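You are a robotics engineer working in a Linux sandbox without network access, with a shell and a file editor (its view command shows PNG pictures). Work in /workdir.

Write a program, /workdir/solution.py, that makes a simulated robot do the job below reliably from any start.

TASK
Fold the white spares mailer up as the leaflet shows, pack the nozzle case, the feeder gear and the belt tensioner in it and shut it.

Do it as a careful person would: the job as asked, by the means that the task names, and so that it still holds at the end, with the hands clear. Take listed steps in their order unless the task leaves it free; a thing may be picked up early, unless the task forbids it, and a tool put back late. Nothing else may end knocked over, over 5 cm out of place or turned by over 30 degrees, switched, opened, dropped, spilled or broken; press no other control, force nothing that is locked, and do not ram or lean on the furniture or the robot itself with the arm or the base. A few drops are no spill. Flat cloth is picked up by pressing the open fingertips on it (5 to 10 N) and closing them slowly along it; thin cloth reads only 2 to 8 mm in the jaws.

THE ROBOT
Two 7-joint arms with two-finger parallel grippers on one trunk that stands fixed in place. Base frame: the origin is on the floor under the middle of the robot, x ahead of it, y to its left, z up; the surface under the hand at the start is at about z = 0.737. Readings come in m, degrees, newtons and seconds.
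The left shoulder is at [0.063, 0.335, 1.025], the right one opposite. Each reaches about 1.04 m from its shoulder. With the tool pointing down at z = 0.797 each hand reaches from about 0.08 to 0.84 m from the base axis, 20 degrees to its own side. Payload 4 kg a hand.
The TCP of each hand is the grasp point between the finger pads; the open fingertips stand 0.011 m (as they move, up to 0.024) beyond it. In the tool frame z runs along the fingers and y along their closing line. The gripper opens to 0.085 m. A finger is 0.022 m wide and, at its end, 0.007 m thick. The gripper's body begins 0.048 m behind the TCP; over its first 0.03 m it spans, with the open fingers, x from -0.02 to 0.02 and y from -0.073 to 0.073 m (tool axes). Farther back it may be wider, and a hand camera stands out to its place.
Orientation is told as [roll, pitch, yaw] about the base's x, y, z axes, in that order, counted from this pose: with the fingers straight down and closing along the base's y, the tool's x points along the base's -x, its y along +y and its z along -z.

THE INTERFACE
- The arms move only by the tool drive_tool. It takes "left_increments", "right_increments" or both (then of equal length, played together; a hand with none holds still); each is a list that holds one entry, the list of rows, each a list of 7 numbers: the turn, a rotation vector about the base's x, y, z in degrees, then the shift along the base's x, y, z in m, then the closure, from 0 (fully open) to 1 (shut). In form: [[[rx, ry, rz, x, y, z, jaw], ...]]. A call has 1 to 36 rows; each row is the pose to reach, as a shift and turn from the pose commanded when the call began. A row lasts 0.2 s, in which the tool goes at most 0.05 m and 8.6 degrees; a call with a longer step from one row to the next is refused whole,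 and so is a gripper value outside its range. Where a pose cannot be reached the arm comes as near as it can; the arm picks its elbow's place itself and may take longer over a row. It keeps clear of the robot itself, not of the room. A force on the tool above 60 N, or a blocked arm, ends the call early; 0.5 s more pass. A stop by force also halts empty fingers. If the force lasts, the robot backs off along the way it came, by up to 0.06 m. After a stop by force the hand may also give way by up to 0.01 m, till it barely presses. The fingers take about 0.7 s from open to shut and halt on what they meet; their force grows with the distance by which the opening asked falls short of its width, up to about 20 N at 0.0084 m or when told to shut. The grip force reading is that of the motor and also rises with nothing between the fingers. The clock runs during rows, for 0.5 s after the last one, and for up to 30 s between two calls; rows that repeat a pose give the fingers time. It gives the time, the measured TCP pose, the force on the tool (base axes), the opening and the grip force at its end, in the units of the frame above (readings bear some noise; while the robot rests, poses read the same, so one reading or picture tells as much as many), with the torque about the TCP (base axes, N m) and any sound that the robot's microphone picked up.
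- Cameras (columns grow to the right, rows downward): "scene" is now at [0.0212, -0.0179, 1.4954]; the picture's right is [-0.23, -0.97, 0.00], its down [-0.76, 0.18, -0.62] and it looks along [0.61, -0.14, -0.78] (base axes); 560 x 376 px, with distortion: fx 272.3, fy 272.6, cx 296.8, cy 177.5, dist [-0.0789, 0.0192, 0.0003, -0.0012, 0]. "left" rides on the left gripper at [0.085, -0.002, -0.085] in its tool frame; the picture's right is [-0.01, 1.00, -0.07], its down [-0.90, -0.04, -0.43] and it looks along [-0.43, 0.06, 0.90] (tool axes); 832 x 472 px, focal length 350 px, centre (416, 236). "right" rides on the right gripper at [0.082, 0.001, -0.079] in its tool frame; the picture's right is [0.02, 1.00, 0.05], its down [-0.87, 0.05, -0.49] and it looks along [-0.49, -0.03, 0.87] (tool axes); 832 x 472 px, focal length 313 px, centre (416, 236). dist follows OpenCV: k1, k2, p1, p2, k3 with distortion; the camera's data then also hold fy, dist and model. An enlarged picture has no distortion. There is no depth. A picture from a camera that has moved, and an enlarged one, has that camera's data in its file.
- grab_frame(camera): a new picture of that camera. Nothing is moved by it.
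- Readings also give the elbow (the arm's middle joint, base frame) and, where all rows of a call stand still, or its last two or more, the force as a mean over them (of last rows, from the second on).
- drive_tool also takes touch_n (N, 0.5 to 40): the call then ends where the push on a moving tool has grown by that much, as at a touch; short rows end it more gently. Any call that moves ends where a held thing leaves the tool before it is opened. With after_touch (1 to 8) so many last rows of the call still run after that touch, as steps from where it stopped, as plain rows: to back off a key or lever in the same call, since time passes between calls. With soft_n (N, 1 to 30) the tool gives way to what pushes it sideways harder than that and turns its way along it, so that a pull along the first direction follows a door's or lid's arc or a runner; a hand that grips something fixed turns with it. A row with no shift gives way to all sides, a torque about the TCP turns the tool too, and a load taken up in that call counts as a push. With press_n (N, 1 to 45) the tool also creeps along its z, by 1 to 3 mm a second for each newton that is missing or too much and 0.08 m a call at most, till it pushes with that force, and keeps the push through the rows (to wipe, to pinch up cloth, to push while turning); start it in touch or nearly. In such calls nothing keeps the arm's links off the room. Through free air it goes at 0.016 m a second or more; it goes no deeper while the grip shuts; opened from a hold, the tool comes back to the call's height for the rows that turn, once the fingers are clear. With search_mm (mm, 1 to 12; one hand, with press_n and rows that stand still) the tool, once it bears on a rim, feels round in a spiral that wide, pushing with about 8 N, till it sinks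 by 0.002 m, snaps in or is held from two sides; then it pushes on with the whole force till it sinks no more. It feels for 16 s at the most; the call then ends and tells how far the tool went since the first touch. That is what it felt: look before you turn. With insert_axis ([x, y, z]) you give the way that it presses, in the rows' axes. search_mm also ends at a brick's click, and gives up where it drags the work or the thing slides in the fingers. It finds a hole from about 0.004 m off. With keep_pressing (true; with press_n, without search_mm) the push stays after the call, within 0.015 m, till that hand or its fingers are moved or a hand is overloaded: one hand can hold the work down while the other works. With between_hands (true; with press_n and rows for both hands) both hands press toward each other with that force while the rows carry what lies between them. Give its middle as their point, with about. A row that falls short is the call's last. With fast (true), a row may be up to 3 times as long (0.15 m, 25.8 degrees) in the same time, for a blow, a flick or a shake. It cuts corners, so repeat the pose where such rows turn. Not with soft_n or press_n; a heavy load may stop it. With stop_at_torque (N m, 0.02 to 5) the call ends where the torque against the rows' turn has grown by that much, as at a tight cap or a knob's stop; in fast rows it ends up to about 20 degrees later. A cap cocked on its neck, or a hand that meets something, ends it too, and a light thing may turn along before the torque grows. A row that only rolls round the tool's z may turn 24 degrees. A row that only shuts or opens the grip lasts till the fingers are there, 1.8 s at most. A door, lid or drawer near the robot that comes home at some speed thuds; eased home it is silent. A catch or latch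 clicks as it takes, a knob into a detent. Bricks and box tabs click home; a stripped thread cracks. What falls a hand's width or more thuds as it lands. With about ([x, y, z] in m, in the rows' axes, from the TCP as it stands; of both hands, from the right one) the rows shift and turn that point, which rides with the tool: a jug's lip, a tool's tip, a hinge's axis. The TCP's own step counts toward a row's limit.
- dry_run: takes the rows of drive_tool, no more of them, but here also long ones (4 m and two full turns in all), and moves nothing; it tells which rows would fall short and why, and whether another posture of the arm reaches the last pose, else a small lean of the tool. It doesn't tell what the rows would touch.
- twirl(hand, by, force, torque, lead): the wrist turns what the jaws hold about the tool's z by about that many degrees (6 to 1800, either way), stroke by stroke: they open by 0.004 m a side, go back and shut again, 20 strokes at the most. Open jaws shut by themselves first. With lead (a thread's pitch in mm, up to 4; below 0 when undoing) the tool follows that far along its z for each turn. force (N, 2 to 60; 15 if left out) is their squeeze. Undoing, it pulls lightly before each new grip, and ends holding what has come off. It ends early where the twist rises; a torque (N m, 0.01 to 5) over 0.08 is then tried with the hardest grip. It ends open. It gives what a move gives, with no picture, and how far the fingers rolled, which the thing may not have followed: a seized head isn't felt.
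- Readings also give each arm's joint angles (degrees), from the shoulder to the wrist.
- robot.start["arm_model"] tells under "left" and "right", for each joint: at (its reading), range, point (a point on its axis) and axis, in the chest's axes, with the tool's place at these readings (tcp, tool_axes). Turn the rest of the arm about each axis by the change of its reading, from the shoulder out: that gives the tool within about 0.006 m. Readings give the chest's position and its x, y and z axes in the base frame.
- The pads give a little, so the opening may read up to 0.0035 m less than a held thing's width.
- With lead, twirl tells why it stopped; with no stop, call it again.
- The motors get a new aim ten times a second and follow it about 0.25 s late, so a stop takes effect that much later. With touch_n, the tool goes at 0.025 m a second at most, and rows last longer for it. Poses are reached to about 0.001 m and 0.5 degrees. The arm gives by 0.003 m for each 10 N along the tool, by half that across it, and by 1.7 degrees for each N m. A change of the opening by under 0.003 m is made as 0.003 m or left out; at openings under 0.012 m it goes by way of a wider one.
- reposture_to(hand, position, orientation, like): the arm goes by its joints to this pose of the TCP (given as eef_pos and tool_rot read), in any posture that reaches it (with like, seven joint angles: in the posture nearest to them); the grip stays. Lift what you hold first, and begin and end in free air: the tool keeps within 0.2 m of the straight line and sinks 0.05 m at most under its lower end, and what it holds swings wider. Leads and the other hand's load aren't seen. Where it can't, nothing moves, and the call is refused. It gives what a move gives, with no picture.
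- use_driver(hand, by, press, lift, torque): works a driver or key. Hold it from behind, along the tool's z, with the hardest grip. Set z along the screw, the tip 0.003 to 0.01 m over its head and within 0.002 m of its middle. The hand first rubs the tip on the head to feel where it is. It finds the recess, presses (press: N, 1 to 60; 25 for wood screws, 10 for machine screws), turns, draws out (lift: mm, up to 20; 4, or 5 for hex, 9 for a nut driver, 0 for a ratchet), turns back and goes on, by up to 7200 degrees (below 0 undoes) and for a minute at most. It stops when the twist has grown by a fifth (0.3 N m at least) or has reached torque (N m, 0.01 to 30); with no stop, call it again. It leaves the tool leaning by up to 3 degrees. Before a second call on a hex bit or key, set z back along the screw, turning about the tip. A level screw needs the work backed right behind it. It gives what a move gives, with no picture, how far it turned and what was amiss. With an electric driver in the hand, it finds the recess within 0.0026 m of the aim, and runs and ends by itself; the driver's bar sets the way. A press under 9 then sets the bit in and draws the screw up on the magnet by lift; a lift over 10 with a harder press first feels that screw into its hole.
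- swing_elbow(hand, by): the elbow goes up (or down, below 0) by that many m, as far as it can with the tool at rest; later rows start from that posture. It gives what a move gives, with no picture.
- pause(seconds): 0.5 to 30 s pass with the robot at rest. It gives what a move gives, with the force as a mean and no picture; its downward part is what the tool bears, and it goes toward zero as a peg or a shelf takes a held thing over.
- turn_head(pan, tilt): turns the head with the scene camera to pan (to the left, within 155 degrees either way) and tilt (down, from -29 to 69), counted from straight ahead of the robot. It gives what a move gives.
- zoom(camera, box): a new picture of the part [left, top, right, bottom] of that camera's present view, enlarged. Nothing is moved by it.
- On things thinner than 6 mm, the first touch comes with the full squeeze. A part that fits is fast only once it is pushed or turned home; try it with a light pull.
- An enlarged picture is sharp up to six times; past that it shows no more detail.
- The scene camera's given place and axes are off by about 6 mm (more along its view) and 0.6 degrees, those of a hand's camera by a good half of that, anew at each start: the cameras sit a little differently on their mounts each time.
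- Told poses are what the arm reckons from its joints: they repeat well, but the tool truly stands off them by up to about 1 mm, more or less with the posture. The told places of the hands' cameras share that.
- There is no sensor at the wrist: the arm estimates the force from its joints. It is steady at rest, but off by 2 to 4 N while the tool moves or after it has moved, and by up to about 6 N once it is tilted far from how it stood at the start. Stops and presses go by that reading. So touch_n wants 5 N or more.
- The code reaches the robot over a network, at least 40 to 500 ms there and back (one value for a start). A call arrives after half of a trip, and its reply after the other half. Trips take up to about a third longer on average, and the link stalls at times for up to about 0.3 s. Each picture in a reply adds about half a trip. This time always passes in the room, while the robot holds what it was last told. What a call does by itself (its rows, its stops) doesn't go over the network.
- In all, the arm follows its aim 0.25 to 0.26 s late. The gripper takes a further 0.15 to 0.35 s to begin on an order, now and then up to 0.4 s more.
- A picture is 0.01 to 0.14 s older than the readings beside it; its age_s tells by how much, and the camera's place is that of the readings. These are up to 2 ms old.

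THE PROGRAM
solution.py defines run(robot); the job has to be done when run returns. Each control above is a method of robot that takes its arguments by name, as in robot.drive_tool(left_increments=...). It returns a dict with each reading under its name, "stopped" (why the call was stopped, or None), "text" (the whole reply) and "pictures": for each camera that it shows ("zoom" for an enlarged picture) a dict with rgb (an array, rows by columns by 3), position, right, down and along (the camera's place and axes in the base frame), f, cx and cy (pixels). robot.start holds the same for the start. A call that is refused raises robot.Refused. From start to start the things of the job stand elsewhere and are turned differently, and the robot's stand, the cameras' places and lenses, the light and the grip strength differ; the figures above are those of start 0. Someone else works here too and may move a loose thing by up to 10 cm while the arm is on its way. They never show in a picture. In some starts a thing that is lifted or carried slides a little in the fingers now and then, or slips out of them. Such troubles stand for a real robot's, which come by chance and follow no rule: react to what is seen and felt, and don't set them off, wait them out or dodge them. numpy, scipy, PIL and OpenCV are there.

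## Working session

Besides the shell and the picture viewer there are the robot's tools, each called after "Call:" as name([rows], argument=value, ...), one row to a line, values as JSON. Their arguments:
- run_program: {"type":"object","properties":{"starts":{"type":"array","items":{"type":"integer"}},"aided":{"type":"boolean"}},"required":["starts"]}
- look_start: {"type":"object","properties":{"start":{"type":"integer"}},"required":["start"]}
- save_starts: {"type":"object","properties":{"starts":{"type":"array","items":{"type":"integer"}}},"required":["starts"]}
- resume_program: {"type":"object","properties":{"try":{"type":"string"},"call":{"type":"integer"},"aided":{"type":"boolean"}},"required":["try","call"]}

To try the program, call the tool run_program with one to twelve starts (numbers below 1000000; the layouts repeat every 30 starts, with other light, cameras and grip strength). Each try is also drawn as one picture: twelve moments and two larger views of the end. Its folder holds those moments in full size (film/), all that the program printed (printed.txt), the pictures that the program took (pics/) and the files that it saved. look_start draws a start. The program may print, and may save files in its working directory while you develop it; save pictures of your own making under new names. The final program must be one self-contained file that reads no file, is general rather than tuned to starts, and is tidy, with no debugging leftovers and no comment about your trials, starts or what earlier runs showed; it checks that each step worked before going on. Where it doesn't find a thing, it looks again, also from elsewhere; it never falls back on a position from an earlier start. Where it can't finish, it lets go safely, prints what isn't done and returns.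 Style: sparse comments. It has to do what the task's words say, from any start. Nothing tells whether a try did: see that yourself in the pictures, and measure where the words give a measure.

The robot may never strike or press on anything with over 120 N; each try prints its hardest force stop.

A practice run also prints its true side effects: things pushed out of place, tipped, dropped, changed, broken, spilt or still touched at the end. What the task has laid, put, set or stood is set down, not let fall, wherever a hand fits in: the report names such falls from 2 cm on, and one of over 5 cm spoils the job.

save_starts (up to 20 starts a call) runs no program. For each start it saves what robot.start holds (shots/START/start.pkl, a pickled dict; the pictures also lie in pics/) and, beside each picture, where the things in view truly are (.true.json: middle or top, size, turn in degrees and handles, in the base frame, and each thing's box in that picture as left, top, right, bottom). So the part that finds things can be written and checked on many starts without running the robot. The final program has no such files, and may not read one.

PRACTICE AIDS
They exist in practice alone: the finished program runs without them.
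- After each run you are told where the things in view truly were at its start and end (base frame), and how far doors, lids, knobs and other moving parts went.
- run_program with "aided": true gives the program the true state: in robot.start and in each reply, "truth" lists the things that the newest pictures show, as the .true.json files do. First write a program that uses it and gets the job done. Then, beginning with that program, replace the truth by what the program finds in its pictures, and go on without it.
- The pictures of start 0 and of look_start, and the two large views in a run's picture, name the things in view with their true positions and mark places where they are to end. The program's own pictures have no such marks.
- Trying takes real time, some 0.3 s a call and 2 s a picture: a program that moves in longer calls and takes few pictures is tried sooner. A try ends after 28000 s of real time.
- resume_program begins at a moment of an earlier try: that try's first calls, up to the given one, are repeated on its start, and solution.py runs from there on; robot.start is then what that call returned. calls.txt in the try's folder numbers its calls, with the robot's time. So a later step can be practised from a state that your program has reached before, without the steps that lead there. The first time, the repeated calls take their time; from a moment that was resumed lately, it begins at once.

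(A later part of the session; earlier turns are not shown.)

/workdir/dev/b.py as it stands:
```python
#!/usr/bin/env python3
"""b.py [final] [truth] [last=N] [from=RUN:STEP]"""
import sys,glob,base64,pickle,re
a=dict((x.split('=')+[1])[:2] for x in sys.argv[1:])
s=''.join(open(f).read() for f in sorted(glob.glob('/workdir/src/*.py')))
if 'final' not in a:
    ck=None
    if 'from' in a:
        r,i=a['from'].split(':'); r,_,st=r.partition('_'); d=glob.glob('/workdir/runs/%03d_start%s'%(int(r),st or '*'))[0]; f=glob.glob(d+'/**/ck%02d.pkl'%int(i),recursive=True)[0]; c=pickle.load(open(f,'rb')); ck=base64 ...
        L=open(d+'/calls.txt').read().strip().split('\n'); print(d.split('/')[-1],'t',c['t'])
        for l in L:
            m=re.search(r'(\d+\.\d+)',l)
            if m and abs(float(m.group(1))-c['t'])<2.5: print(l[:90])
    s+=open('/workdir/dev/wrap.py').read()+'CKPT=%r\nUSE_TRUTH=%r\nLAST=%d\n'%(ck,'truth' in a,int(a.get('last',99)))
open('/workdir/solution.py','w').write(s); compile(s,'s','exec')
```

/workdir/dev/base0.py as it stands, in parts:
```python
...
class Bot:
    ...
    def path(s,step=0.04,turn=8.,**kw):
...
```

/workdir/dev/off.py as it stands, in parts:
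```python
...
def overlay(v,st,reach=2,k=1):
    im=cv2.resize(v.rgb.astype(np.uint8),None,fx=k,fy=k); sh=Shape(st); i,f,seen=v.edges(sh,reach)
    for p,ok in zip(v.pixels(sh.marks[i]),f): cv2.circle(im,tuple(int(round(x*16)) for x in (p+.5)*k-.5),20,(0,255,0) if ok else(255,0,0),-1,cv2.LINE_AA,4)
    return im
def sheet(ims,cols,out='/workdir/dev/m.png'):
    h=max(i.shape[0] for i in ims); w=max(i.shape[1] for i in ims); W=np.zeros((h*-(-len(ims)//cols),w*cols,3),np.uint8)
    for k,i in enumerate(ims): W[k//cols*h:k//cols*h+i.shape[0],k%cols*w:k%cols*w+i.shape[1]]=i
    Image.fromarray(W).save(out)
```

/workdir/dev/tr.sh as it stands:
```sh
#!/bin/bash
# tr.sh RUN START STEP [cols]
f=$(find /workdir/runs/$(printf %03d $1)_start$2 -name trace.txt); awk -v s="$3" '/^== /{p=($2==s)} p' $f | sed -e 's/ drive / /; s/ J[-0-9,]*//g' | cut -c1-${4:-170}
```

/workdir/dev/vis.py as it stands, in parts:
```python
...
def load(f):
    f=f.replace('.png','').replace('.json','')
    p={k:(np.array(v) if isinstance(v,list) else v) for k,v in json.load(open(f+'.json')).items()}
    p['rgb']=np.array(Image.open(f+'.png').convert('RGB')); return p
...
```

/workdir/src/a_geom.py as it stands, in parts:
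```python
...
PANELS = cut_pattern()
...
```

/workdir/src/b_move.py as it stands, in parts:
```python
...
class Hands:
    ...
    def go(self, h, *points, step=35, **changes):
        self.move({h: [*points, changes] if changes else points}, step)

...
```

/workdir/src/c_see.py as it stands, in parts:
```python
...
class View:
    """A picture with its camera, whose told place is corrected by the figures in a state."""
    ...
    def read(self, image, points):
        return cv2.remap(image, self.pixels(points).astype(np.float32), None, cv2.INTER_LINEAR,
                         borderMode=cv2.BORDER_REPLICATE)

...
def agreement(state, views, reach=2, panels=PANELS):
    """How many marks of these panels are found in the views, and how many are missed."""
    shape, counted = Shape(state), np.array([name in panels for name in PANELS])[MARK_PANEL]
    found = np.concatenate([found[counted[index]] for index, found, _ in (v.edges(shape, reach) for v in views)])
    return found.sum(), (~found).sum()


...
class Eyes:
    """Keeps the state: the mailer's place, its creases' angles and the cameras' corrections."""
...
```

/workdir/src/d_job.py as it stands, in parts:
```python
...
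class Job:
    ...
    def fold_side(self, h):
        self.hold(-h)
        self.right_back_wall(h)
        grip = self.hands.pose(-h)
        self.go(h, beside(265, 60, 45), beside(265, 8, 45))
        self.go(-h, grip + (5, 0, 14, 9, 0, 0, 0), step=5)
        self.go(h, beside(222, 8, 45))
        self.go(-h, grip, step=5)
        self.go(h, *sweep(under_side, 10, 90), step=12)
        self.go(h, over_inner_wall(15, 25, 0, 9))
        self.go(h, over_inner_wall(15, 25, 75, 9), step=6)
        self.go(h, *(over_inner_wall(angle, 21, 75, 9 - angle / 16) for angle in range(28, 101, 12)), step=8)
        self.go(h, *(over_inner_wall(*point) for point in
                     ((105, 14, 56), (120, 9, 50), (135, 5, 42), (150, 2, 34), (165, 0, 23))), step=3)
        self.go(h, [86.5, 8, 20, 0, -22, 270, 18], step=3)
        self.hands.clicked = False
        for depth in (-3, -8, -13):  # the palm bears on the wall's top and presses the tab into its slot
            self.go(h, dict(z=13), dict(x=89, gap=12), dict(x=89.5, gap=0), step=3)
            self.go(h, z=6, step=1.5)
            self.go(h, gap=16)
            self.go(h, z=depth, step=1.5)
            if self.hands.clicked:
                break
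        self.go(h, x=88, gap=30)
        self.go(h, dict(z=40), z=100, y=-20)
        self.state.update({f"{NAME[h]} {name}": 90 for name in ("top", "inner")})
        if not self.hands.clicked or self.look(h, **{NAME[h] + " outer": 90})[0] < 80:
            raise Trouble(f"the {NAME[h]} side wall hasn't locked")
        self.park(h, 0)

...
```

Call:
resume_program(try="037_start29", call=174, aided=true)

```text
start 29: the program ran to its end; ended at 455 s after 35 calls; force stops 0; side effects: none; picture: runs/038_start29/film.png
truly, at the start (base frame, m): white spares mailer middle [0.61, -0.132, 0.738], turned -69.0 degrees; nozzle case middle [0.695, 0.182, 0.744], turned 80.0 degrees; white spares mailer inside top [0.614, -0.13, 0.739], turned -69.0 degrees; feeder gear middle [0.703, -0.411, 0.745], turned 31.0 degrees; belt tensioner middle [0.487, -0.321, 0.744], turned 66.0 degrees; white spares mailer right front ear middle [0.571, -0.267, 0.738], turned to -0.0 degrees (shut 90.0, open 0.0); white spares mailer right wall top middle [0.669, -0.287, 0.738], turned to -0.0 degrees (shut 90.0, open 0.0); white spares mailer right outer wall middle [0.656, -0.251, 0.738], turned to -0.0 degrees (shut 90.0, open 0.0); white spares mailer right inner wall middle [0.683, -0.321, 0.738], turned to -0.0 degrees (shut 90.0, open 0.0); white spares mailer front wall middle [0.53, -0.163, 0.738], turned to 0.0 degrees (shut 90.0, open 0.0); white spares mailer left front ear middle [0.49, -0.057, 0.738], turned to -0.0 degrees (shut 90.0, open 0.0); white spares mailer left inner wall middle [0.537, 0.057, 0.738], turned to -0.0 degrees (shut 90.0, open 0.0); white spares mailer left wall top middle [0.55, 0.023, 0.738], turned to -0.0 degrees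 (shut 90.0, open 0.0); white spares mailer left outer wall middle [0.564, -0.012, 0.738], turned to -0.0 degrees (shut 90.0, open 0.0); white spares mailer right back ear middle [0.729, -0.207, 0.738], turned to 0.0 degrees (shut 90.0, open 0.0); white spares mailer back wall middle [0.69, -0.101, 0.738], turned to -0.0 degrees (shut 90.0, open 0.0)
truly, at the end (base frame, m): white spares mailer middle [0.536, -0.001, 0.738], turned -91.0 degrees; nozzle case middle [0.601, 0.345, 0.744], turned 80.0 degrees; white spares mailer inside top [0.54, -0.001, 0.739], turned -91.0 degrees; feeder gear middle [0.703, -0.411, 0.745], turned 31.0 degrees; belt tensioner middle [0.531, -0.359, 0.744], turned 67.0 degrees; white spares mailer tuck flap middle [0.62, -0.001, 0.935], turned to 1.1 degrees (shut 90.0, open 0.0); white spares mailer left lid wing middle [0.609, 0.106, 0.854], turned to -0.2 degrees (shut 90.0, open 0.0); white spares mailer lid middle [0.608, -0.001, 0.855], turned to 0.6 degrees (shut 90.0, open 0.0); white spares mailer left inner wall middle [0.537, 0.104, 0.81], turned to 68.1 degrees (shut 90.0, open 0.0); white spares mailer right lid wing middle [0.606, -0.109, 0.854], turned to 1.3 degrees (shut 90.0, open 0.0); white spares mailer left wall top middle [0.538, 0.135, 0.795], turned to 39.8 degrees (shut 90.0, open 0.0); white spares mailer left front ear middle [0.504, 0.09, 0.773], turned to 87.9 degrees (shut 90.0, open 0.0); white spares mailer right front ear middle [0.503, -0.091, 0.773], turned to 88.7 degrees (shut 90.0, open 0.0); white spares mailer left back ear middle [0.572, 0.09, 0.774], turned to 88.3 degrees (shut 90.0, open 0.0); white spares mailer front wall middle [0.481, 0.0, 0.772], turned to 83.0 degrees (shut 90.0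, open 0.0); white spares mailer left outer wall middle [0.537, 0.114, 0.765], turned to 51.7 degrees (shut 90.0, open 0.0)
truly, parts that move: white spares mailer right front ear turns from 90 (shut) to 0 (open) degrees: -0 at the start, -12.4 to 152 on the way, 88.7 at the end; white spares mailer right wall top turns from 90 (shut) to 0 (open) degrees: -0 at the start, -0 to 1.3 on the way, 1.2 at the end; white spares mailer right outer wall turns from 90 (shut) to 0 (open) degrees: -0 at the start, -0 to 6.2 on the way, 0.4 at the end; white spares mailer right inner wall turns from 90 (shut) to 0 (open) degrees: -0 at the start, -0 to 0.2 on the way, 0.2 at the end; white spares mailer front wall turns from 90 (shut) to 0 (open) degrees: 0 at the start, 0 to 141 on the way, 83 at the end; white spares mailer left front ear turns from 90 (shut) to 0 (open) degrees: -0 at the start, -12.4 to 150 on the way, 87.9 at the end; white spares mailer left inner wall turns from 90 (shut) to 0 (open) degrees: -0 at the start, -0 to 114.3 on the way, 68.1 at the end; white spares mailer left wall top turns from 90 (shut) to 0 (open) degrees: -0 at the start, -0.4 to 70.4 on the way, 39.8 at the end
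step 7 t446 Trouble("the left side wall hasn't locked")
Stopped: the left side wall hasn't locked. Not done: lock the left side wall; lock the right side wall; pack the spares; fold the tuck flap; fold in the right wing; fold in the left wing; shut the lid.
t455 Fmax 48
```

```bash
cd /workdir && f=$(find runs/038_start29 -name trace.txt); sed -n '13,45p' $f | cut -c1-150
```

```text
t403 drive fold_side:1093 L 89,-8,124 w0 F-0,1,2 J97,41,46,130 | 0,-1,2 y-1 t0  lfe=90 lo=90
t406 drive fold_side:1094 L 123,-7,108 w76 F0,2,2 J100,42,44,132 | 1,-2,2 y-1 t0 
t409 drive fold_side:1095 L 76,-8,56 w76 F-2,0,6 J98,48,40,124 | 1,-2,2 y0 t0  li=25 lt=70
t413 drive fold_side:1096 L 83,-8,28 w22 F-1,0,3 J89,50,56,114 | 1,-2,2 y-1 t0  li=94
t416 drive fold_side:1098 L 86,8,20 w16 F1,2,1 J108,78,35,80 | 1,-2,2 y-1 t0  li=103
t418 drive fold_side:1101 L 89,8,13 w9 F-0,2,0 J108,79,34,78 | 1,-2,2 y-1 t0  li=111
t419 drive fold_side:1102 L 89,9,13 w9 F-2,-3,14 J108,80,34,78 | 1,-1,2 y-1 t0 
t421 drive fold_side:1103 L 88,8,11 w16 F-3,1,10 J108,80,33,78 | 1,-1,2 y-1 t0  li=109
t423 drive fold_side:1104 L 87,8,10 w16 F-6,-4,25 J108,80,33,78 | 1,-1,2 y-1 t0 
t426 drive fold_side:1101 L 89,9,13 w9 F1,2,2 J108,80,33,78 | 1,-1,2 y-1 t0  li=113 lt=67
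t428 drive fold_side:1102 L 89,9,12 w9 F-1,-2,12 J109,81,33,77 | 1,-1,2 y-1 t0 
t430 drive fold_side:1103 L 88,8,11 w16 F-1,1,11 J108,80,33,78 | 1,-1,2 y-1 t0  li=110 lt=69
t433 drive fold_side:1104 L 87,9,10 w16 F-5,-4,35 J108,80,32,78 | 1,-1,2 y-1 t0 
t436 drive fold_side:1101 L 89,8,13 w9 F-2,1,1 J108,79,34,79 | 1,-2,2 y-1 t0  li=114 lt=66
t438 drive fold_side:1102 L 89,9,12 w9 F-3,-1,12 J108,80,34,78 | 1,-1,2 y-1 t0 
t440 drive fold_side:1103 L 88,9,11 w16 F-3,1,10 J108,80,33,78 | 1,-1,2 y-1 t0  li=109 lt=69
t443 drive fold_side:1104 L 86,9,10 w16 F-9,-8,44 J109,81,32,77 | 1,-1,2 y-1 t0 
t444 drive fold_side:1107 L 86,9,11 w30 F-10,-8,46 J109,81,32,77 | 2,-1,2 y-1 t0  lfe=91
t446 drive fold_side:1108 L 88,-20,101 w30 F-1,1,-1 J110,64,40,90 | 1,-2,2 y0 t0  lfe=88 li=68 lo=52 lt=40
!! Trouble("the left side wall hasn't locked")
t448 drive give_up:1212 R 51,-53,34 w30 F1,-0,-0 J99,-26,39,-98 | 1,-2,2 y-1 t0  fw=83
t451 drive give_up:1213 R 51,-52,260 w30 F0,1,-2 J80,-16,73,-109 | 1,-2,2 y-1 t0 
t452 drive give_up:1212 L 87,-20,100 w30 F0,2,-1 J109,64,40,91 | 1,-2,2 y-1 t0 
t455 drive give_up:1213 L 87,-20,261 w30 F-0,1,0 J95,42,59,115 | 1,-2,2 y-1 t0 
```

```bash
cd /workdir && python3 - <<'E'
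s=open('src/d_job.py').read()
old=s[s.index("        for depth in (-3, -8, -13):"):s.index("        self.go(h, x=88, gap=30)")]
new='''        for depth in (0, -5, -10):  # the palm bears on the wall's top, so the tab drops into its slot
            self.go(h, dict(x=88, gap=18), z=4 + depth / 3, step=2)
            self.go(h, dict(x=89, gap=13), x=89.5, gap=0)
            self.go(h, gap=0)
            self.go(h, z=depth, step=1.5)
            if self.hands.clicked:
                break
            self.go(h, z=12)
'''
s=s.replace(old,new)
open('src/d_job.py','w').write(s)
E
python3 dev/b.py truth from=37_29:7 >/dev/null
```

```text
(no output)
```

Call:
resume_program(try="037_start29", call=174, aided=true)

```text
start 29: the program ran to its end; ended at 450 s after 38 calls; force stops 0; side effects: none; picture: runs/039_start29/film.png
truly, at the start (base frame, m): white spares mailer middle [0.61, -0.132, 0.738], turned -69.0 degrees; nozzle case middle [0.695, 0.182, 0.744], turned 80.0 degrees; white spares mailer inside top [0.614, -0.13, 0.739], turned -69.0 degrees; feeder gear middle [0.703, -0.411, 0.745], turned 31.0 degrees; belt tensioner middle [0.487, -0.321, 0.744], turned 66.0 degrees; white spares mailer right front ear middle [0.571, -0.267, 0.738], turned to -0.0 degrees (shut 90.0, open 0.0); white spares mailer right wall top middle [0.669, -0.287, 0.738], turned to -0.0 degrees (shut 90.0, open 0.0); white spares mailer right outer wall middle [0.656, -0.251, 0.738], turned to -0.0 degrees (shut 90.0, open 0.0); white spares mailer right inner wall middle [0.683, -0.321, 0.738], turned to -0.0 degrees (shut 90.0, open 0.0); white spares mailer front wall middle [0.53, -0.163, 0.738], turned to 0.0 degrees (shut 90.0, open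 0.0); white spares mailer left front ear middle [0.49, -0.057, 0.738], turned to -0.0 degrees (shut 90.0, open 0.0); white spares mailer left inner wall middle [0.537, 0.057, 0.738], turned to -0.0 degrees (shut 90.0, open 0.0); white spares mailer left wall top middle [0.55, 0.023, 0.738], turned to -0.0 degrees (shut 90.0, open 0.0); white spares mailer left outer wall middle [0.564, -0.012, 0.738], turned to -0.0 degrees (shut 90.0, open 0.0); white spares mailer right back ear middle [0.729, -0.207, 0.738], turned to 0.0 degrees (shut 90.0, open 0.0); white spares mailer back wall middle [0.69, -0.101, 0.738], turned to -0.0 degrees (shut 90.0, open 0.0)
truly, at the end (base frame, m): white spares mailer middle [0.537, 0.0, 0.738], turned -90.0 degrees; nozzle case middle [0.601, 0.345, 0.744], turned 80.0 degrees; white spares mailer inside top [0.541, 0.0, 0.739], turned -90.0 degrees; feeder gear middle [0.703, -0.411, 0.745], turned 31.0 degrees; belt tensioner middle [0.531, -0.359, 0.744], turned 67.0 degrees; white spares mailer tuck flap middle [0.616, -0.001, 0.935], turned to 1.1 degrees (shut 90.0, open 0.0); white spares mailer left lid wing middle [0.606, 0.107, 0.855], turned to -0.2 degrees (shut 90.0, open 0.0); white spares mailer lid middle [0.605, -0.001, 0.855], turned to 0.5 degrees (shut 90.0, open 0.0); white spares mailer right lid wing middle [0.604, -0.108, 0.855], turned to 1.3 degrees (shut 90.0, open 0.0); white spares mailer left wall top middle [0.538, 0.09, 0.807], turned to 77.6 degrees (shut 90.0, open 0.0); white spares mailer left inner wall middle [0.538, 0.086, 0.774], turned to 101.7 degrees (shut 90.0, open 0.0); white spares mailer left front ear middle [0.509, 0.09, 0.771], turned to 89.5 degrees (shut 90.0, open 0.0); white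 spares mailer left outer wall middle [0.538, 0.093, 0.772], turned to 89.7 degrees (shut 90.0, open 0.0); white spares mailer right front ear middle [0.508, -0.09, 0.771], turned to 88.7 degrees (shut 90.0, open 0.0); white spares mailer left back ear middle [0.571, 0.09, 0.774], turned to 89.6 degrees (shut 90.0, open 0.0); white spares mailer front wall middle [0.485, 0.0, 0.772], turned to 89.6 degrees (shut 90.0, open 0.0)
truly, parts that move: white spares mailer right front ear turns from 90 (shut) to 0 (open) degrees: -0 at the start, -0 to 88.8 on the way, 88.7 at the end; white spares mailer right wall top turns from 90 (shut) to 0 (open) degrees: -0 at the start, -0 to 1.5 on the way, 1.2 at the end; white spares mailer right outer wall turns from 90 (shut) to 0 (open) degrees: -0 at the start, -0 to 6.3 on the way, 0.5 at the end; white spares mailer right inner wall turns from 90 (shut) to 0 (open) degrees: -0 at the start, -0 to -0 on the way, -0 at the end; white spares mailer front wall turns from 90 (shut) to 0 (open) degrees: 0 at the start, 0 to 92.7 on the way, 89.6 at the end; white spares mailer left front ear turns from 90 (shut) to 0 (open) degrees: -0 at the start, -0 to 90.1 on the way, 89.5 at the end; white spares mailer left inner wall turns from 90 (shut) to 0 (open) degrees: -0 at the start, -0 to 110.5 on the way, 101.7 at the end; white spares mailer left wall top turns from 90 (shut) to 0 (open) degrees: -0 at the start, -0.4 to 80.1 on the way, 77.6 at the end
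step 7 t441 Trouble("the left side wall hasn't locked")
Stopped: the left side wall hasn't locked. Not done: lock the left side wall; lock the right side wall; pack the spares; fold the tuck flap; fold in the right wing; fold in the left wing; shut the lid.
t450 Fmax 36
```

```bash
cd /workdir && dev/tr.sh 39 29 7 | sed -n '15,36p'; dev/tr.sh 39 29 8 | tail -22
```

```text
t407 fold_side:1095 L 76,-8,57 w76 F-1,-0,4 | 0,-1,2 y0 t0  li=24 lt=70
t411 fold_side:1096 L 83,-8,28 w23 F1,1,4 | 1,-1,2 y0 t0  li=92
t414 fold_side:1098 L 86,8,20 w17 F-0,-1,-1 | 0,-1,2 y0 t0  li=102
t416 fold_side:1101 L 87,8,10 w17 F-1,-0,15 | 0,-1,2 y0 t0  lt=72
t418 fold_side:1102 L 89,8,11 w10 F-1,-1,19 | 1,-1,2 y-1 t0  li=110 lt=70
t418 fold_side:1103 L 89,8,11 w10 F-1,-0,10 | 1,-1,2 y-1 t0 
t420 fold_side:1104 L 89,9,10 w10 F-2,-1,26 | 2,-1,2 y-1 t0 
t421 fold_side:1107 L 89,8,12 w9 F-1,4,-2 | 1,-1,3 y-1 t1 
t424 fold_side:1101 L 85,8,11 w18 F-3,-0,15 | 1,-1,2 y0 t0  li=102
t426 fold_side:1102 L 89,8,11 w10 F-1,-1,12 | 1,-1,2 y-1 t0  li=110
t427 fold_side:1103 L 89,8,11 w10 F-1,-1,15 | 1,-1,2 y-1 t0 
t429 fold_side:1104 L 89,9,11 w10 F-3,-2,27 | 2,-1,2 y-1 t0 
t430 fold_side:1107 L 90,8,11 w9 F-0,4,-2 | 1,-1,3 y-1 t0  li=109 lt=71
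t432 fold_side:1101 L 85,9,10 w18 F-4,0,16 | 2,-1,2 y-1 t0  li=104 lt=75
t433 fold_side:1102 L 88,9,10 w10 F-2,3,14 | 3,-1,2 y-1 t0 
t434 fold_side:1103 L 88,9,10 w10 F-1,3,13 | 3,-1,2 y-1 t0 
t436 fold_side:1104 L 87,10,10 w9 F-6,-1,36 | 3,0,2 y-1 t0  li=102 lt=79
t437 fold_side:1107 L 90,8,11 w9 F-1,3,-2 | 1,-1,3 y-1 t0 
t439 fold_side:1108 L 88,8,12 w30 F0,2,0 | 0,-1,2 y0 t0 
t441 fold_side:1109 L 88,-21,101 w30 F-1,3,0 | 1,-1,2 y0 t0 
!! Trouble("the left side wall hasn't locked")
t442 give_up:1213 R 51,-52,34 w30 F0,0,2 | 0,-1,2 y0 t0 
```

```bash
cd /workdir && python3 - <<'E'
s=open('src/d_job.py').read()
old=s[s.index("        self.go(h, [86.5, 8, 20, 0, -22, 270, 18], step=3)"):s.index("        self.go(h, x=88, gap=30)")]
new='''        self.go(h, [86.5, 22, 27, 0, -33, 270, 18], step=3)
        self.hands.clicked = False
        for depth in (8, 4, 0):  # the palm bears on the wall's top, so the tab drops into its slot
            self.go(h, dict(x=88, gap=18), z=11 + depth / 3, step=2)
            self.go(h, dict(x=89, gap=13), x=89.5, gap=0)
            self.go(h, gap=0)
            self.go(h, z=depth, step=1.5)
            if self.hands.clicked:
                break
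            self.go(h, gap=16)
            self.go(h, z=20)
'''
s=s.replace(old,new)
open('src/d_job.py','w').write(s)
E
python3 dev/b.py truth from=37_29:7 >/dev/null
```

```text
(no output)
```

Call:
resume_program(try="037_start29", call=174, aided=true)

```text
start 29: the program ran to its end; ended at 819 s after 220 calls; force stops 0; side effects: none; picture: runs/040_start29/film.png
truly, at the start (base frame, m): white spares mailer middle [0.61, -0.132, 0.738], turned -69.0 degrees; nozzle case middle [0.695, 0.182, 0.744], turned 80.0 degrees; white spares mailer inside top [0.614, -0.13, 0.739], turned -69.0 degrees; feeder gear middle [0.703, -0.411, 0.745], turned 31.0 degrees; belt tensioner middle [0.487, -0.321, 0.744], turned 66.0 degrees; white spares mailer right front ear middle [0.571, -0.267, 0.738], turned to -0.0 degrees (shut 90.0, open 0.0); white spares mailer right wall top middle [0.669, -0.287, 0.738], turned to -0.0 degrees (shut 90.0, open 0.0); white spares mailer right outer wall middle [0.656, -0.251, 0.738], turned to -0.0 degrees (shut 90.0, open 0.0); white spares mailer right inner wall middle [0.683, -0.321, 0.738], turned to -0.0 degrees (shut 90.0, open 0.0); white spares mailer front wall middle [0.53, -0.163, 0.738], turned to 0.0 degrees (shut 90.0, open 0.0); white spares mailer left front ear middle [0.49, -0.057, 0.738], turned to -0.0 degrees (shut 90.0, open 0.0); white spares mailer left inner wall middle [0.537, 0.057, 0.738], turned to -0.0 degrees (shut 90.0, open 0.0); white spares mailer left wall top middle [0.55, 0.023, 0.738], turned to -0.0 degrees (shut 90.0, open 0.0); white spares mailer left outer wall middle [0.564, -0.012, 0.738], turned to -0.0 degrees (shut 90.0, open 0.0); white spares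 mailer right back ear middle [0.729, -0.207, 0.738], turned to 0.0 degrees (shut 90.0, open 0.0); white spares mailer back wall middle [0.69, -0.101, 0.738], turned to -0.0 degrees (shut 90.0, open 0.0)
truly, at the end (base frame, m): white spares mailer middle [0.541, 0.001, 0.738], turned -90.0 degrees; white spares mailer left wall top middle [0.541, 0.091, 0.807], turned to 86.7 degrees (shut 90.0, open 0.0); white spares mailer right wall top middle [0.541, -0.089, 0.807], turned to 89.7 degrees (shut 90.0, open 0.0); white spares mailer left outer wall middle [0.541, 0.095, 0.772], turned to 89.6 degrees (shut 90.0, open 0.0); white spares mailer left front ear middle [0.512, 0.091, 0.771], turned to 89.5 degrees (shut 90.0, open 0.0); white spares mailer right front ear middle [0.512, -0.089, 0.771], turned to 89.5 degrees (shut 90.0, open 0.0); white spares mailer right outer wall middle [0.541, -0.092, 0.772], turned to 89.6 degrees (shut 90.0, open 0.0); white spares mailer left inner wall middle [0.541, 0.088, 0.773], turned to 92.6 degrees (shut 90.0, open 0.0); white spares mailer left lid wing middle [0.543, 0.081, 0.779], turned to 94.9 degrees (shut 90.0, open 0.0); white spares mailer right inner wall middle [0.541, -0.085, 0.773], turned to 89.7 degrees (shut 90.0, open 0.0); white spares mailer right lid wing middle [0.543, -0.079, 0.779], turned to 94.7 degrees (shut 90.0, open 0.0); white spares mailer lid middle [0.541, 0.001, 0.804], turned to 91.5 degrees (shut 90.0, open 0.0); white spares mailer front wall middle [0.489, 0.001, 0.772], turned to 89.3 degrees (shut 90.0, open 0.0); white spares mailer tuck flap middle [0.492, 0.001, 0.771], turned to 88.1 degrees (shut 90.0, open 0.0); white spares mailer back wall middle [0.592, 0.001, 0.772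], turned to 91.1 degrees (shut 90.0, open 0.0)
truly, parts that move: white spares mailer right front ear turns from 90 (shut) to 0 (open) degrees: -0 at the start, -0 to 90 on the way, 89.5 at the end; white spares mailer right wall top turns from 90 (shut) to 0 (open) degrees: -0 at the start, -0 to 89.9 on the way, 89.7 at the end; white spares mailer right outer wall turns from 90 (shut) to 0 (open) degrees: -0 at the start, -0 to 90.3 on the way, 89.6 at the end; white spares mailer right inner wall turns from 90 (shut) to 0 (open) degrees: -0 at the start, -0 to 109.2 on the way, 89.7 at the end; white spares mailer front wall turns from 90 (shut) to 0 (open) degrees: 0 at the start, 0 to 92.7 on the way, 89.3 at the end; white spares mailer left front ear turns from 90 (shut) to 0 (open) degrees: -0 at the start, -0 to 90.1 on the way, 89.5 at the end; white spares mailer left inner wall turns from 90 (shut) to 0 (open) degrees: -0 at the start, -0 to 110.6 on the way, 92.6 at the end; white spares mailer left wall top turns from 90 (shut) to 0 (open) degrees: -0 at the start, -0.4 to 87.4 on the way, 86.7 at the end
The mailer is folded, packed and shut.
t818 Fmax 34
```

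```bash
cd /workdir && dev/tr.sh 40 29 7 | sed -n '15,36p'; dev/tr.sh 40 29 8 | tail -18
```

```text
t408 fold_side:1095 L 76,-9,56 w76 F-1,1,3 | 0,-2,2 y1 t0  li=25 lt=69
t412 fold_side:1096 L 82,-8,28 w23 F0,3,3 | 1,-1,2 y1 t0  li=93
t415 fold_side:1098 L 85,22,27 w19 F-1,-1,1 | 0,-1,2 y-0 t0  li=102
t417 fold_side:1101 L 86,22,19 w18 F1,-1,12 | 0,-1,2 y1 t0  li=97 lt=75
t418 fold_side:1102 L 90,22,19 w10 F-1,-2,11 | 0,-2,2 y1 t0  li=111 lt=70
t419 fold_side:1103 L 89,23,19 w9 F-2,1,13 | 1,-1,2 y-0 t0 
t421 fold_side:1104 L 89,23,19 w9 F-2,-3,24 | 1,-1,2 y-0 t0 
t422 fold_side:1107 L 87,24,18 w16 F-2,-2,21 | 1,-1,2 y-0 t0  li=105 lt=74
t423 fold_side:1108 L 89,22,20 w16 F-1,2,1 | 0,-2,2 y1 t0  li=108 lt=71
t425 fold_side:1101 L 87,22,19 w16 F-2,-1,14 | 1,-2,2 y1 t0  li=104 lt=75
t426 fold_side:1102 L 89,22,18 w10 F-2,1,13 | 1,-2,2 y-0 t0 
t427 fold_side:1103 L 89,22,18 w10 F-3,-1,12 | 1,-1,2 y-0 t0 
t429 fold_side:1104 L 88,23,18 w10 F-4,-1,29 | 2,-1,2 y-0 t0  lt=77
t432 fold_side:1107 L 87,23,17 w16 F-4,-3,23 | 1,-1,2 y-0 t0  lbe=91 li=97 lt=83 HEARD click
t432 fold_side:1108 L 88,22,20 w16 F-0,0,1 | 0,-1,2 y1 t0  lbe=89
t434 fold_side:1101 L 86,22,18 w16 F-0,-2,12 | 1,-1,2 y1 t0 
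t436 fold_side:1102 L 89,22,18 w10 F-2,-0,17 | 1,-2,2 y-0 t0 
t437 fold_side:1103 L 89,23,18 w10 F-2,2,16 | 2,-1,2 y-0 t0 
t440 fold_side:1104 L 88,23,17 w10 F-4,-1,34 | 2,-1,2 y-0 t0  lt=85
t441 fold_side:1109 L 86,23,17 w30 F-6,-3,32 | 2,-1,2 y-0 t0  lbe=91 li=92 lt=87
t443 fold_side:1110 L 88,-21,100 w30 F0,2,-0 | 0,-2,2 y1 t0  bw=83 lbe=89
t444 pause view:569 | 0,-2,2 y1 t0 
t493 fold_side:1096 R 84,-8,28 w23 F-1,-0,2 | 0,-2,2 y1 t0  ri=73 rt=89
t496 fold_side:1098 R 84,19,30 w20 F-1,-7,5 | -1,4,2 y2 t0  ri=84 rt=83
t498 fold_side:1101 R 83,23,21 w20 F-3,-1,11 | -1,3,2 y2 t0  rbe=90 ri=93 rt=77
t500 fold_side:1102 R 89,22,20 w10 F-1,-2,12 | -1,3,2 y2 t0  ri=109 rt=71
t501 fold_side:1103 R 88,22,20 w10 F-2,-1,12 | -1,3,2 y2 t0 
t502 fold_side:1104 R 88,22,19 w10 F1,-5,18 | -2,3,2 y2 t0  ri=104 rt=76
t505 fold_side:1107 R 87,20,17 w16 F0,-5,17 | -2,1,2 y2 t0  ri=91 rt=89 HEARD click
t506 fold_side:1108 R 90,23,19 w16 F1,1,-1 | -1,-2,2 y1 t0 
t507 fold_side:1101 R 88,22,17 w18 F2,-0,11 | 0,-1,2 y1 t0 
t509 fold_side:1102 R 90,21,17 w10 F2,-1,10 | 0,-1,2 y1 t0 
t510 fold_side:1103 R 89,22,17 w10 F-0,-1,10 | -1,-1,2 y1 t0 
t512 fold_side:1104 R 89,23,17 w10 F2,-3,27 | -1,-1,2 y1 t0 
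t513 fold_side:1109 R 87,23,17 w30 F4,-4,24 | -2,-1,2 y1 t0 
t515 fold_side:1110 R 88,-20,101 w30 F0,1,-0 | 0,-2,2 y1 t0 
t516 pause view:569 | 0,-2,2 y1 t0 
  look t516 #4 ok 118/28 err 2.8,1.4,-0.5 ro=89(90)
t525 fold_side:1114 R 234,-37,165 w2 F1,1,-1 | 0,0,2 y0 t0 
t526 fold_side:1114 R 250,-40,170 w0 F1,0,-2 | 0,0,2 y0 t0 
```

View /workdir/runs/040_start29/film.png

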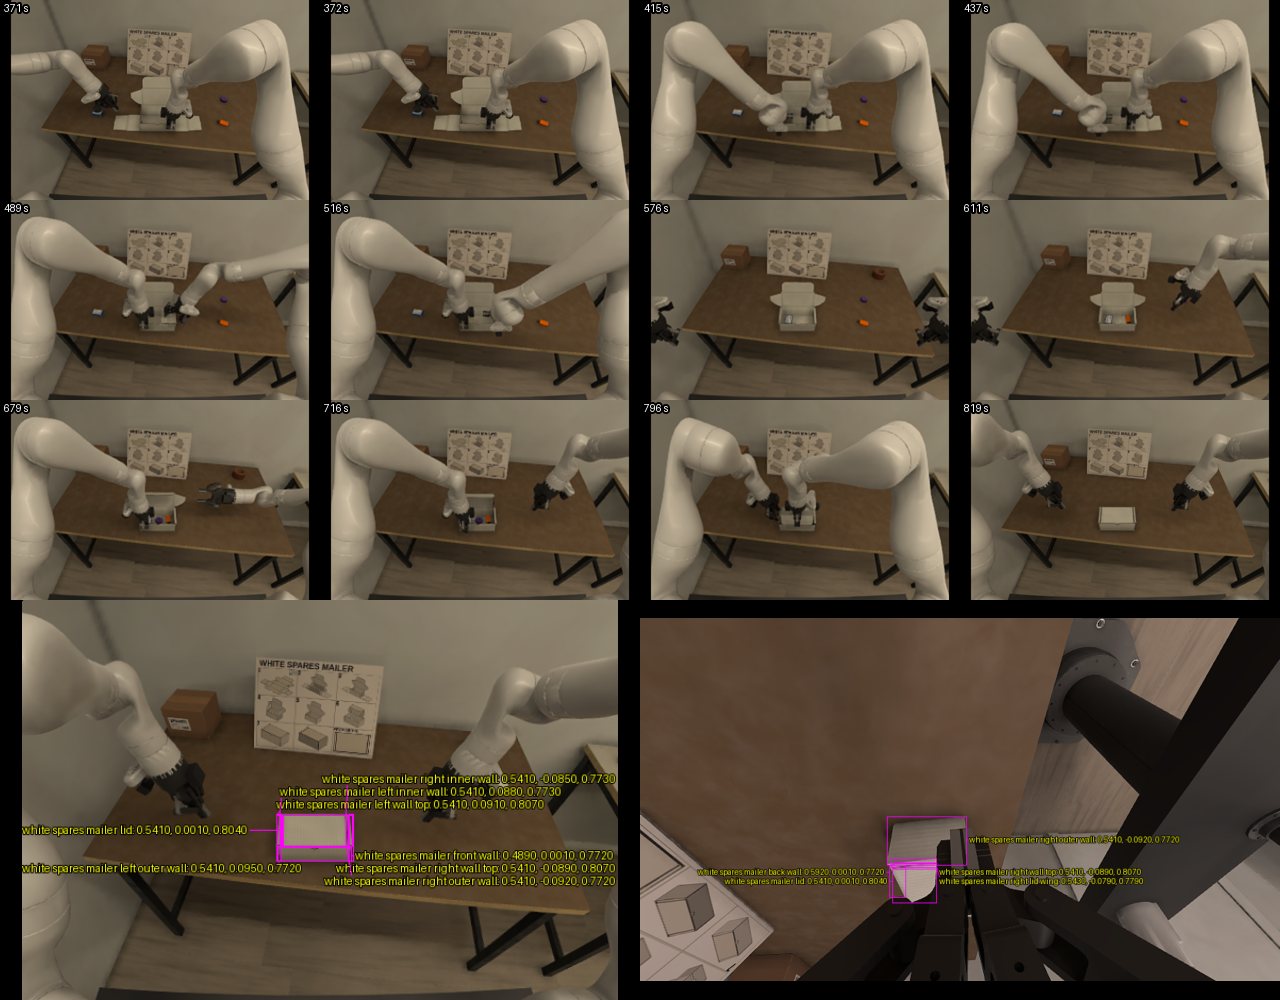

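```bash
cd /workdir && dev/tr.sh 40 29 9 120 | grep -v -e pause -e stand_back | cut -d'|' -f1 | head -120
```

```text
== 9 pack the spares
t528 let_go:994 L 52,-52,35 w50 F0,1,1 
t533 let_go:995 L 249,-40,170 w0 F1,3,0 
  spare nozzle case scene#9 [601.4 340.3] 170 57x35 err [ 0.4 -4.7] 0
  look t537 #5 ok 165/21 err 1.8,-2.2,-0.5
t542 pick:886 L 341,61,110 w61 F-0,1,-1 
  spare nozzle case left#11 [600.9 344.8] 170 57x38 err [-0.1 -0.2] -0
t544 pick:886 L 345,60,110 w64 F1,2,1 
t546 pick:895 L 346,61,32 w64 F0,3,0 
t548 pick:896 L 346,61,5 w64 F1,1,1 
t549 pick:897 L 346,61,5 w38 F0,2,-1 
t553 stow:1126 L 250,-21,41 w38 F-0,1,0 
  look t553 #6 ok 170/18 err 1.7,-2.1,-0.5
t556 stow:1131 L 14,7,95 w38 F0,1,-0 
t557 set_down:907 L 14,8,26 w38 F1,1,1 
t558 set_down:908 L 14,7,9 w38 F-2,1,1 
t560 set_down:909 L 15,7,8 w48 F-1,3,0 
t561 set_down:910 L 14,7,46 w48 F-0,1,0 
t562 stow:1134 L -23,8,11 w0 F0,2,-1 
t564 stow:1135 L 18,8,10 w0 F1,3,2 
t565 stow:1136 L -1,7,51 w0 F0,1,-0 
t566 stow:1137 L -1,-0,111 w0 F-0,2,1 
  spare nozzle case left#13 [552.4  48.2] 85 57x38 err [2.4 1.2] -0
t573 stow:1139 L 250,-40,171 w0 F0,3,-0 
  spare belt tensioner scene#14 [ 532.5 -358.8] 156 61x25 err [1.5 0.2] -1
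  look t576 #7 ok 165/22 err 1.9,-1.8,-0.6
t579 pick:886 R 358,-1,110 w52 F-0,-2,2 
  spare belt tensioner right#16 [ 531.2 -360.1] 156 57x27 err [ 0.2 -1.1] -1
t582 pick:886 R 359,-2,110 w52 F0,-1,0 
t583 pick:895 R 359,-2,31 w52 F1,-1,2 
t585 pick:896 R 359,-2,5 w52 F1,0,1 
t586 pick:897 R 359,-2,5 w26 F0,-1,-1 
t591 stow:1126 R 250,-20,41 w26 F2,1,-1 
  look t591 #8 ok 165/22 err 1.8,-1.9,-0.5
t594 stow:1131 R 20,8,95 w26 F1,-1,-0 
t595 set_down:907 R 20,7,27 w26 F1,0,1 
t596 set_down:908 R 20,9,12 w26 F2,0,7 
t598 set_down:909 R 21,8,9 w34 F0,0,2 
t599 set_down:910 R 21,8,45 w34 F-0,1,-0 
t600 stow:1134 R -10,7,10 w0 F-1,0,0 
t602 stow:1135 R 33,8,10 w0 F0,-0,-0 
t603 stow:1136 R 0,8,50 w0 F1,0,-0 
t604 stow:1137 R 1,-0,111 w0 F0,1,-1 
  spare belt tensioner right#18 [551.2 -59.2] 96 56x21 err [ 3.2 -0.2] -0
t611 stow:1139 R 250,-40,171 w0 F0,-1,-0 
  spare feeder gear scene#19 [ 704.3 -411.8] 0 37x34 err [ 1.3 -0.8] 59
  look t614 #9 ok 161/25 err 0.9,-2.1,-0.5
t618 pick:886 R 410,169,110 w61 F-0,-0,-0 
  spare feeder gear right#21 [ 703.4 -413.1] 135 39x38 err [ 0.4 -2.1] 14
t623 pick:886 R 411,168,110 w64 F1,-1,2 
t624 pick:895 R 411,168,32 w64 F0,-1,0 
t626 pick:896 R 411,168,5 w64 F0,-0,1 
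t628 pick:897 R 411,168,5 w41 F1,-1,0 
t633 stow:1126 R 251,-20,40 w41 F1,1,0 
  look t633 #10 ok 164/26 err 0.9,-2.1,-0.5
t636 stow:1131 R 7,7,95 w41 F1,1,1 
t637 set_down:907 R 8,7,27 w41 F0,0,0 
t638 set_down:908 R 8,7,8 w41 F2,1,2 
t640 set_down:909 R 8,7,8 w50 F2,0,2 
t641 set_down:910 R 7,8,45 w50 F1,0,0 
t643 stow:1137 R 2,0,109 w0 F-0,-0,1 
  spare feeder gear right#23 [550.3  -8.8] 173 40x35 err [5.3 0.2] -83
t650 stow:1139 R 251,-40,169 w0 F1,-1,0 
```

```bash
cd /workdir && for k in 10 11 12 13; do dev/tr.sh 40 29 $k 150 | grep -v -e 'pause view' ; done | sed 's/ y-\?0 t0//'
```

```text
== 10 fold the tuck flap
t654 hold:983 L 61,-57,110 w56 F-0,2,1 | 0,-1,2 y1 t0 
  look t655 #11 ok 203/32 err -0.6,-1.4,-0.7
t658 hold:985 L 51,-52,34 w3 F0,2,2 | -0,1,2 y1 t0 
  look t658 #12 ok 101/13 err 1.1,-2.0,-0.8
t666 fold_tuck:1160 R 52,68,208 w60 F5,1,-1 | 0,-1,2 y1 t0 
t667 fold_tuck:1161 R 53,66,208 w3 F4,1,-1 | 0,-1,2  l=3
t671 fold_tuck:1162 R 52,25,158 w3 F4,-0,4 | 0,-1,2 y1 t0  l=5 t=110
t673 pause fold_tuck:1163 | 0,-1,2 y1 t0 
t675 fold_tuck:1164 R 52,29,190 w3 F5,0,-1 | 0,-1,2 y1 t0  t=60
t677 fold_tuck:1165 R 53,29,189 w40 F5,1,-2 | 0,-1,2 y1 t0  l=1
t679 fold_tuck:1166 R 190,29,190 w40 F5,2,-3 | 0,-1,2 y1 t0 
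  look t680 #13 ok 152/94 err 1.3,-1.4,-0.8 t=60(60)
== 11 fold in the right wing
t687 fold_wing:1174 R 125,129,118 w69 F2,-1,-3 | 0,-1,2 y1 t0 
t690 fold_wing:1175 R 88,42,118 w69 F6,2,-1 | 0,-1,3 y-0 t1  rw=89
t693 fold_wing:1176 R 51,36,118 w44 F6,-0,-1 | -1,-1,2 y1 t0  rw=135
t695 fold_wing:1177 R 50,49,118 w14 F4,-1,-1 | 0,-1,2 y1 t0  l=-2 rw=161
t701 pause fold_wing:1178 | 0,-1,2 y1 t0 
t702 fold_wing:1179 R 51,35,118 w44 F4,1,-2 | 0,-1,2 y1 t0  rw=131
t705 fold_wing:1180 R 151,36,118 w52 F2,-0,-2 | 0,-1,2 y1 t0  bw=89 rw=95
t712 fold_wing:1181 R 251,-40,170 w0 F1,2,-0 | 0,-1,2 y1 t0 
  look t713 #14 ok 159/18 err 0.4,1.1,-0.8
== 12 fold in the left wing
t716 let_go:994 L 50,-52,34 w50 F-0,1,2 | 1,-0,2 y1 t0 
t724 let_go:995 L 250,-40,171 w0 F-1,2,0 | 0,1,2 
t728 repos reposture:324 L 250,-41,170 w0 F-2,1,0 | 0,1,2 
t730 hold:983 R 36,-58,109 w56 F3,-1,0 | 0,1,2  t=47
  look t732 #15 ok 235/51 err -0.1,1.9,-0.3 t=59(47) lo=94(90)
t735 hold:985 R 25,-52,34 w3 F3,-0,-1 | -2,-1,2 
  look t735 #16 ok 105/13 err 1.8,-1.0,0.0 bw=92(89) l=-5(-1)
t740 fold_wing:1174 L 124,131,118 w71 F-0,0,2 | -1,-0,2 
t743 fold_wing:1175 L 87,43,118 w71 F-2,2,3 | -0,-0,4 y-0 t1  lw=90 l=4
t746 fold_wing:1176 L 50,36,118 w44 F-3,0,4 | -0,1,2 y-0 t1  lw=134 l=0
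t748 fold_wing:1177 L 50,49,118 w14 F-1,-1,0 | -0,1,2 y-0 t1  lw=162 l=-2
t754 pause fold_wing:1178 | -0,1,2 y-0 t1 
t756 fold_wing:1179 L 50,36,118 w44 F-2,0,3 | -0,1,2 y-0 t1  lw=132
t758 fold_wing:1180 L 151,36,118 w52 F-0,1,3 | -1,1,2 y-0 t1  bw=90 lw=95
t765 fold_wing:1181 L 250,-39,171 w0 F0,1,0 | -1,1,2 y-0 t1 
  look t766 #17 ok 134/39 err 1.4,-1.0,-0.1
== 13 shut the lid
t769 let_go:994 R 26,-51,34 w50 F3,-0,1 | -2,-0,2 
t772 let_go:995 R 250,-40,170 w0 F-0,-1,-0 | -1,-0,2 
  look t775 #18 ok 243/49 err 0.5,-0.8,-0.0
t778 shut:1190 L 98,-4,84 w56 F-0,1,2 | -1,-0,2 
t779 shut:1191 L 97,-3,70 w57 F-1,0,11 | -1,-0,2 
t783 shut:1192 R -0,76,209 w71 F1,-0,0 | -1,-0,2 
t787 shut:1193 R 1,21,153 w40 F0,1,3 | -1,-0,2  l=10 t=106
t794 shut:1194 R 0,-19,88 w46 F2,-2,7 | -1,-0,2  l=60 t=117
t796 shut:1196 R 0,-34,91 w76 F2,2,4 | -1,-0,2  fw=84 t=102
t799 shut:1197 R 0,-41,70 w76 F1,-0,6 | -1,-0,2  l=91 t=88
t802 pause shut:1198 | -1,-0,2 
t804 shut:1199 R 1,-41,111 w76 F2,-2,-0 | -1,-0,2 
t806 shut:1200 R 31,-85,55 w0 F0,0,1 | -1,-0,2 
t808 shut:1201 R 30,-62,55 w0 F3,-3,1 | -1,2,2 y1 t0  fw=89
t809 shut:1202 R 30,-86,55 w0 F1,1,0 | -1,2,2 y1 t0 
t810 shut:1203 L 98,-4,110 w56 F-0,-1,1 | -1,2,2 y1 t0 
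t814 shut:1205 R 250,-40,170 w0 F2,-1,0 | -1,2,2 y1 t0 
t816 shut:1205 L 250,-40,170 w0 F-2,1,1 | -1,2,2 y1 t0 
  look t818 #19 ok 224/62 err 0.8,0.7,-0.1 l=45(92) rw=89(95)
```

```bash
cd /workdir && python3 - <<'E'
s=open('src/d_job.py').read()
old=s[s.index("        for depth in (8, 4, 0):"):s.index("        self.go(h, x=88, gap=30)")]
new='''        for depth in (3, -2, -6):  # the palm bears on the wall's top and drives the tab into its slot
            self.go(h, x=88, z=13, gap=18, step=2)
            self.go(h, dict(x=89, gap=13), dict(x=89.5, gap=0), gap=0)
            self.go(h, z=depth + 4, step=1.5)
            self.go(h, dict(gap=16), z=depth, step=1)
            if self.hands.clicked:
                break
'''
s=s.replace(old,new)
open('src/d_job.py','w').write(s)
E
cat >> dev/off.py <<'E'
class Run:
    def __init__(s,name):
        s.d=glob.glob(f'/workdir/runs/{name}')[0]; L=pickle.load(open(glob.glob(s.d+'/**/looks.pkl',recursive=True)[0],'rb')); s.recs=L['recs']; s.views={v['n']:v for v in L['views']}
        s.pics=sorted(f for f in glob.glob(s.d+'/pics/*.png') if not os.path.basename(f).startswith('000'))
    def view(s,n,st):
        f=s.pics[n]; p=json.load(open(f[:-4]+'.json')); p['rgb']=np.array(Image.open(f).convert('RGB')); v=s.views[n]
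        return View(v['camera'],p,v['bodies'],st)
    def look(s,i):
        r=s.recs[i]; st=dict(r['before']); return st,[s.view(n,st) for n in r['views']],r
def eyes(st): E=Eyes.__new__(Eyes); E.state=st; return E
E
ls runs/040_start29/pics | head -8; cat runs/040_start29/pics/$(ls runs/040_start29/pics | grep zoom.json | head -1) | head -c 600
```

```text
212_zoom.json
212_zoom.png
213_scene.json
213_scene.png
219_zoom.json
219_zoom.png
252_left.json
252_left.png
{"position": [0.0248, -0.0, 1.4974], "right": [-0.0006, -1.0, 0.0], "down": [-0.7664, 0.0004, -0.6424], "along": [0.6424, -0.0004, -0.7664], "f": 922.9, "cx": 289.8, "cy": 190.9, "age_s": 0.033}
```

```bash
cd /workdir && ls runs/040_start29/pics/*.png | wc -l; ls runs/040_start29/pics/*.png | xargs -n1 basename | tr '\n' ' '; echo; grep -c -e zoom -e grab runs/040_start29/calls.txt; awk '$1>174' runs/040_start29/calls.txt | grep -e zoom -e grab | awk '{printf "%s ", $1}'; head -3 runs/040_start29/calls.txt; python3 -c "
import pickle;L=pickle.load(open('/workdir/runs/040_start29/looks.pkl','rb'));print(len(L['views']),[v['n'] for v in L['views']][-3:])"
```

```text
43
212_zoom.png 213_scene.png 219_zoom.png 252_left.png 253_zoom.png 261_left.png 262_zoom.png 264_zoom.png 290_right.png 291_zoom.png 297_zoom.png 298_zoom.png 301_left.png 308_zoom.png 319_left.png 323_zoom.png 324_zoom.png 327_right.png 333_zoom.png 344_right.png 348_zoom.png 349_zoom.png 352_right.png 358_zoom.png 367_right.png 371_left.png 372_zoom.png 374_zoom.png 384_right.png 385_zoom.png 395_right.png 396_zoom.png 403_right.png 404_zoom.png 406_zoom.png 417_left.png 418_zoom.png 422_left.png 424_right.png 425_zoom.png 443_left.png 445_right.png 446_zoom.png 
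92
175 181 211 212 219 220 222 246 247 253 254 257 263 274 277 278 281 287 298 301 302 305 311 319 323 324 326 335 336 346 347 353 354 356 366 367 371 373 374 391 393 394 1 9.7 s reposture_to
2 15.6 s reposture_to
3 17.3 s drive_tool
42 [39, 40, 41]
```

```bash
cd /workdir && sed -i "s/if not os.path.basename(f).startswith('000'))/if not os.path.basename(f).startswith('000'))[-1-max(s.views):]/" dev/off.py && cat > /tmp/t7.py <<'E'
exec(open('/workdir/dev/off.py').read())
R=Run('040_start29'); st,V,r=R.look(19); print({k:round(float(v)) for k,v in st.items() if k in PANELS})
t={**st,**r['truth']}
for a in (20,30,45,60,70,80,85,90,95): print(a,[tuple(map(int,agreement({**t,'lid':a},[v],3.5))) for v in V])
sheet([overlay(v,t,2) for v in V],2)
E
python3 /tmp/t7.py
```

```text
{'floor': 0, 'front wall': 90, 'back wall': 91, 'lid': 90, 'tuck': 90, 'right front ear': 90, 'right back ear': 88, 'right outer': 89, 'right top': 90, 'right inner': 90, 'right wing': 92, 'left front ear': 91, 'left back ear': 91, 'left outer': 91, 'left top': 87, 'left inner': 93, 'left wing': 92}
20 [(144, 45), (9, 29), (38, 0)]
30 [(143, 60), (9, 29), (39, 0)]
45 [(160, 35), (9, 29), (39, 0)]
60 [(135, 16), (9, 29), (38, 0)]
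70 [(126, 12), (9, 29), (38, 0)]
80 [(131, 15), (9, 29), (38, 0)]
85 [(146, 17), (9, 29), (38, 0)]
90 [(148, 10), (9, 29), (38, 0)]
95 [(133, 10), (9, 29), (38, 0)]
```

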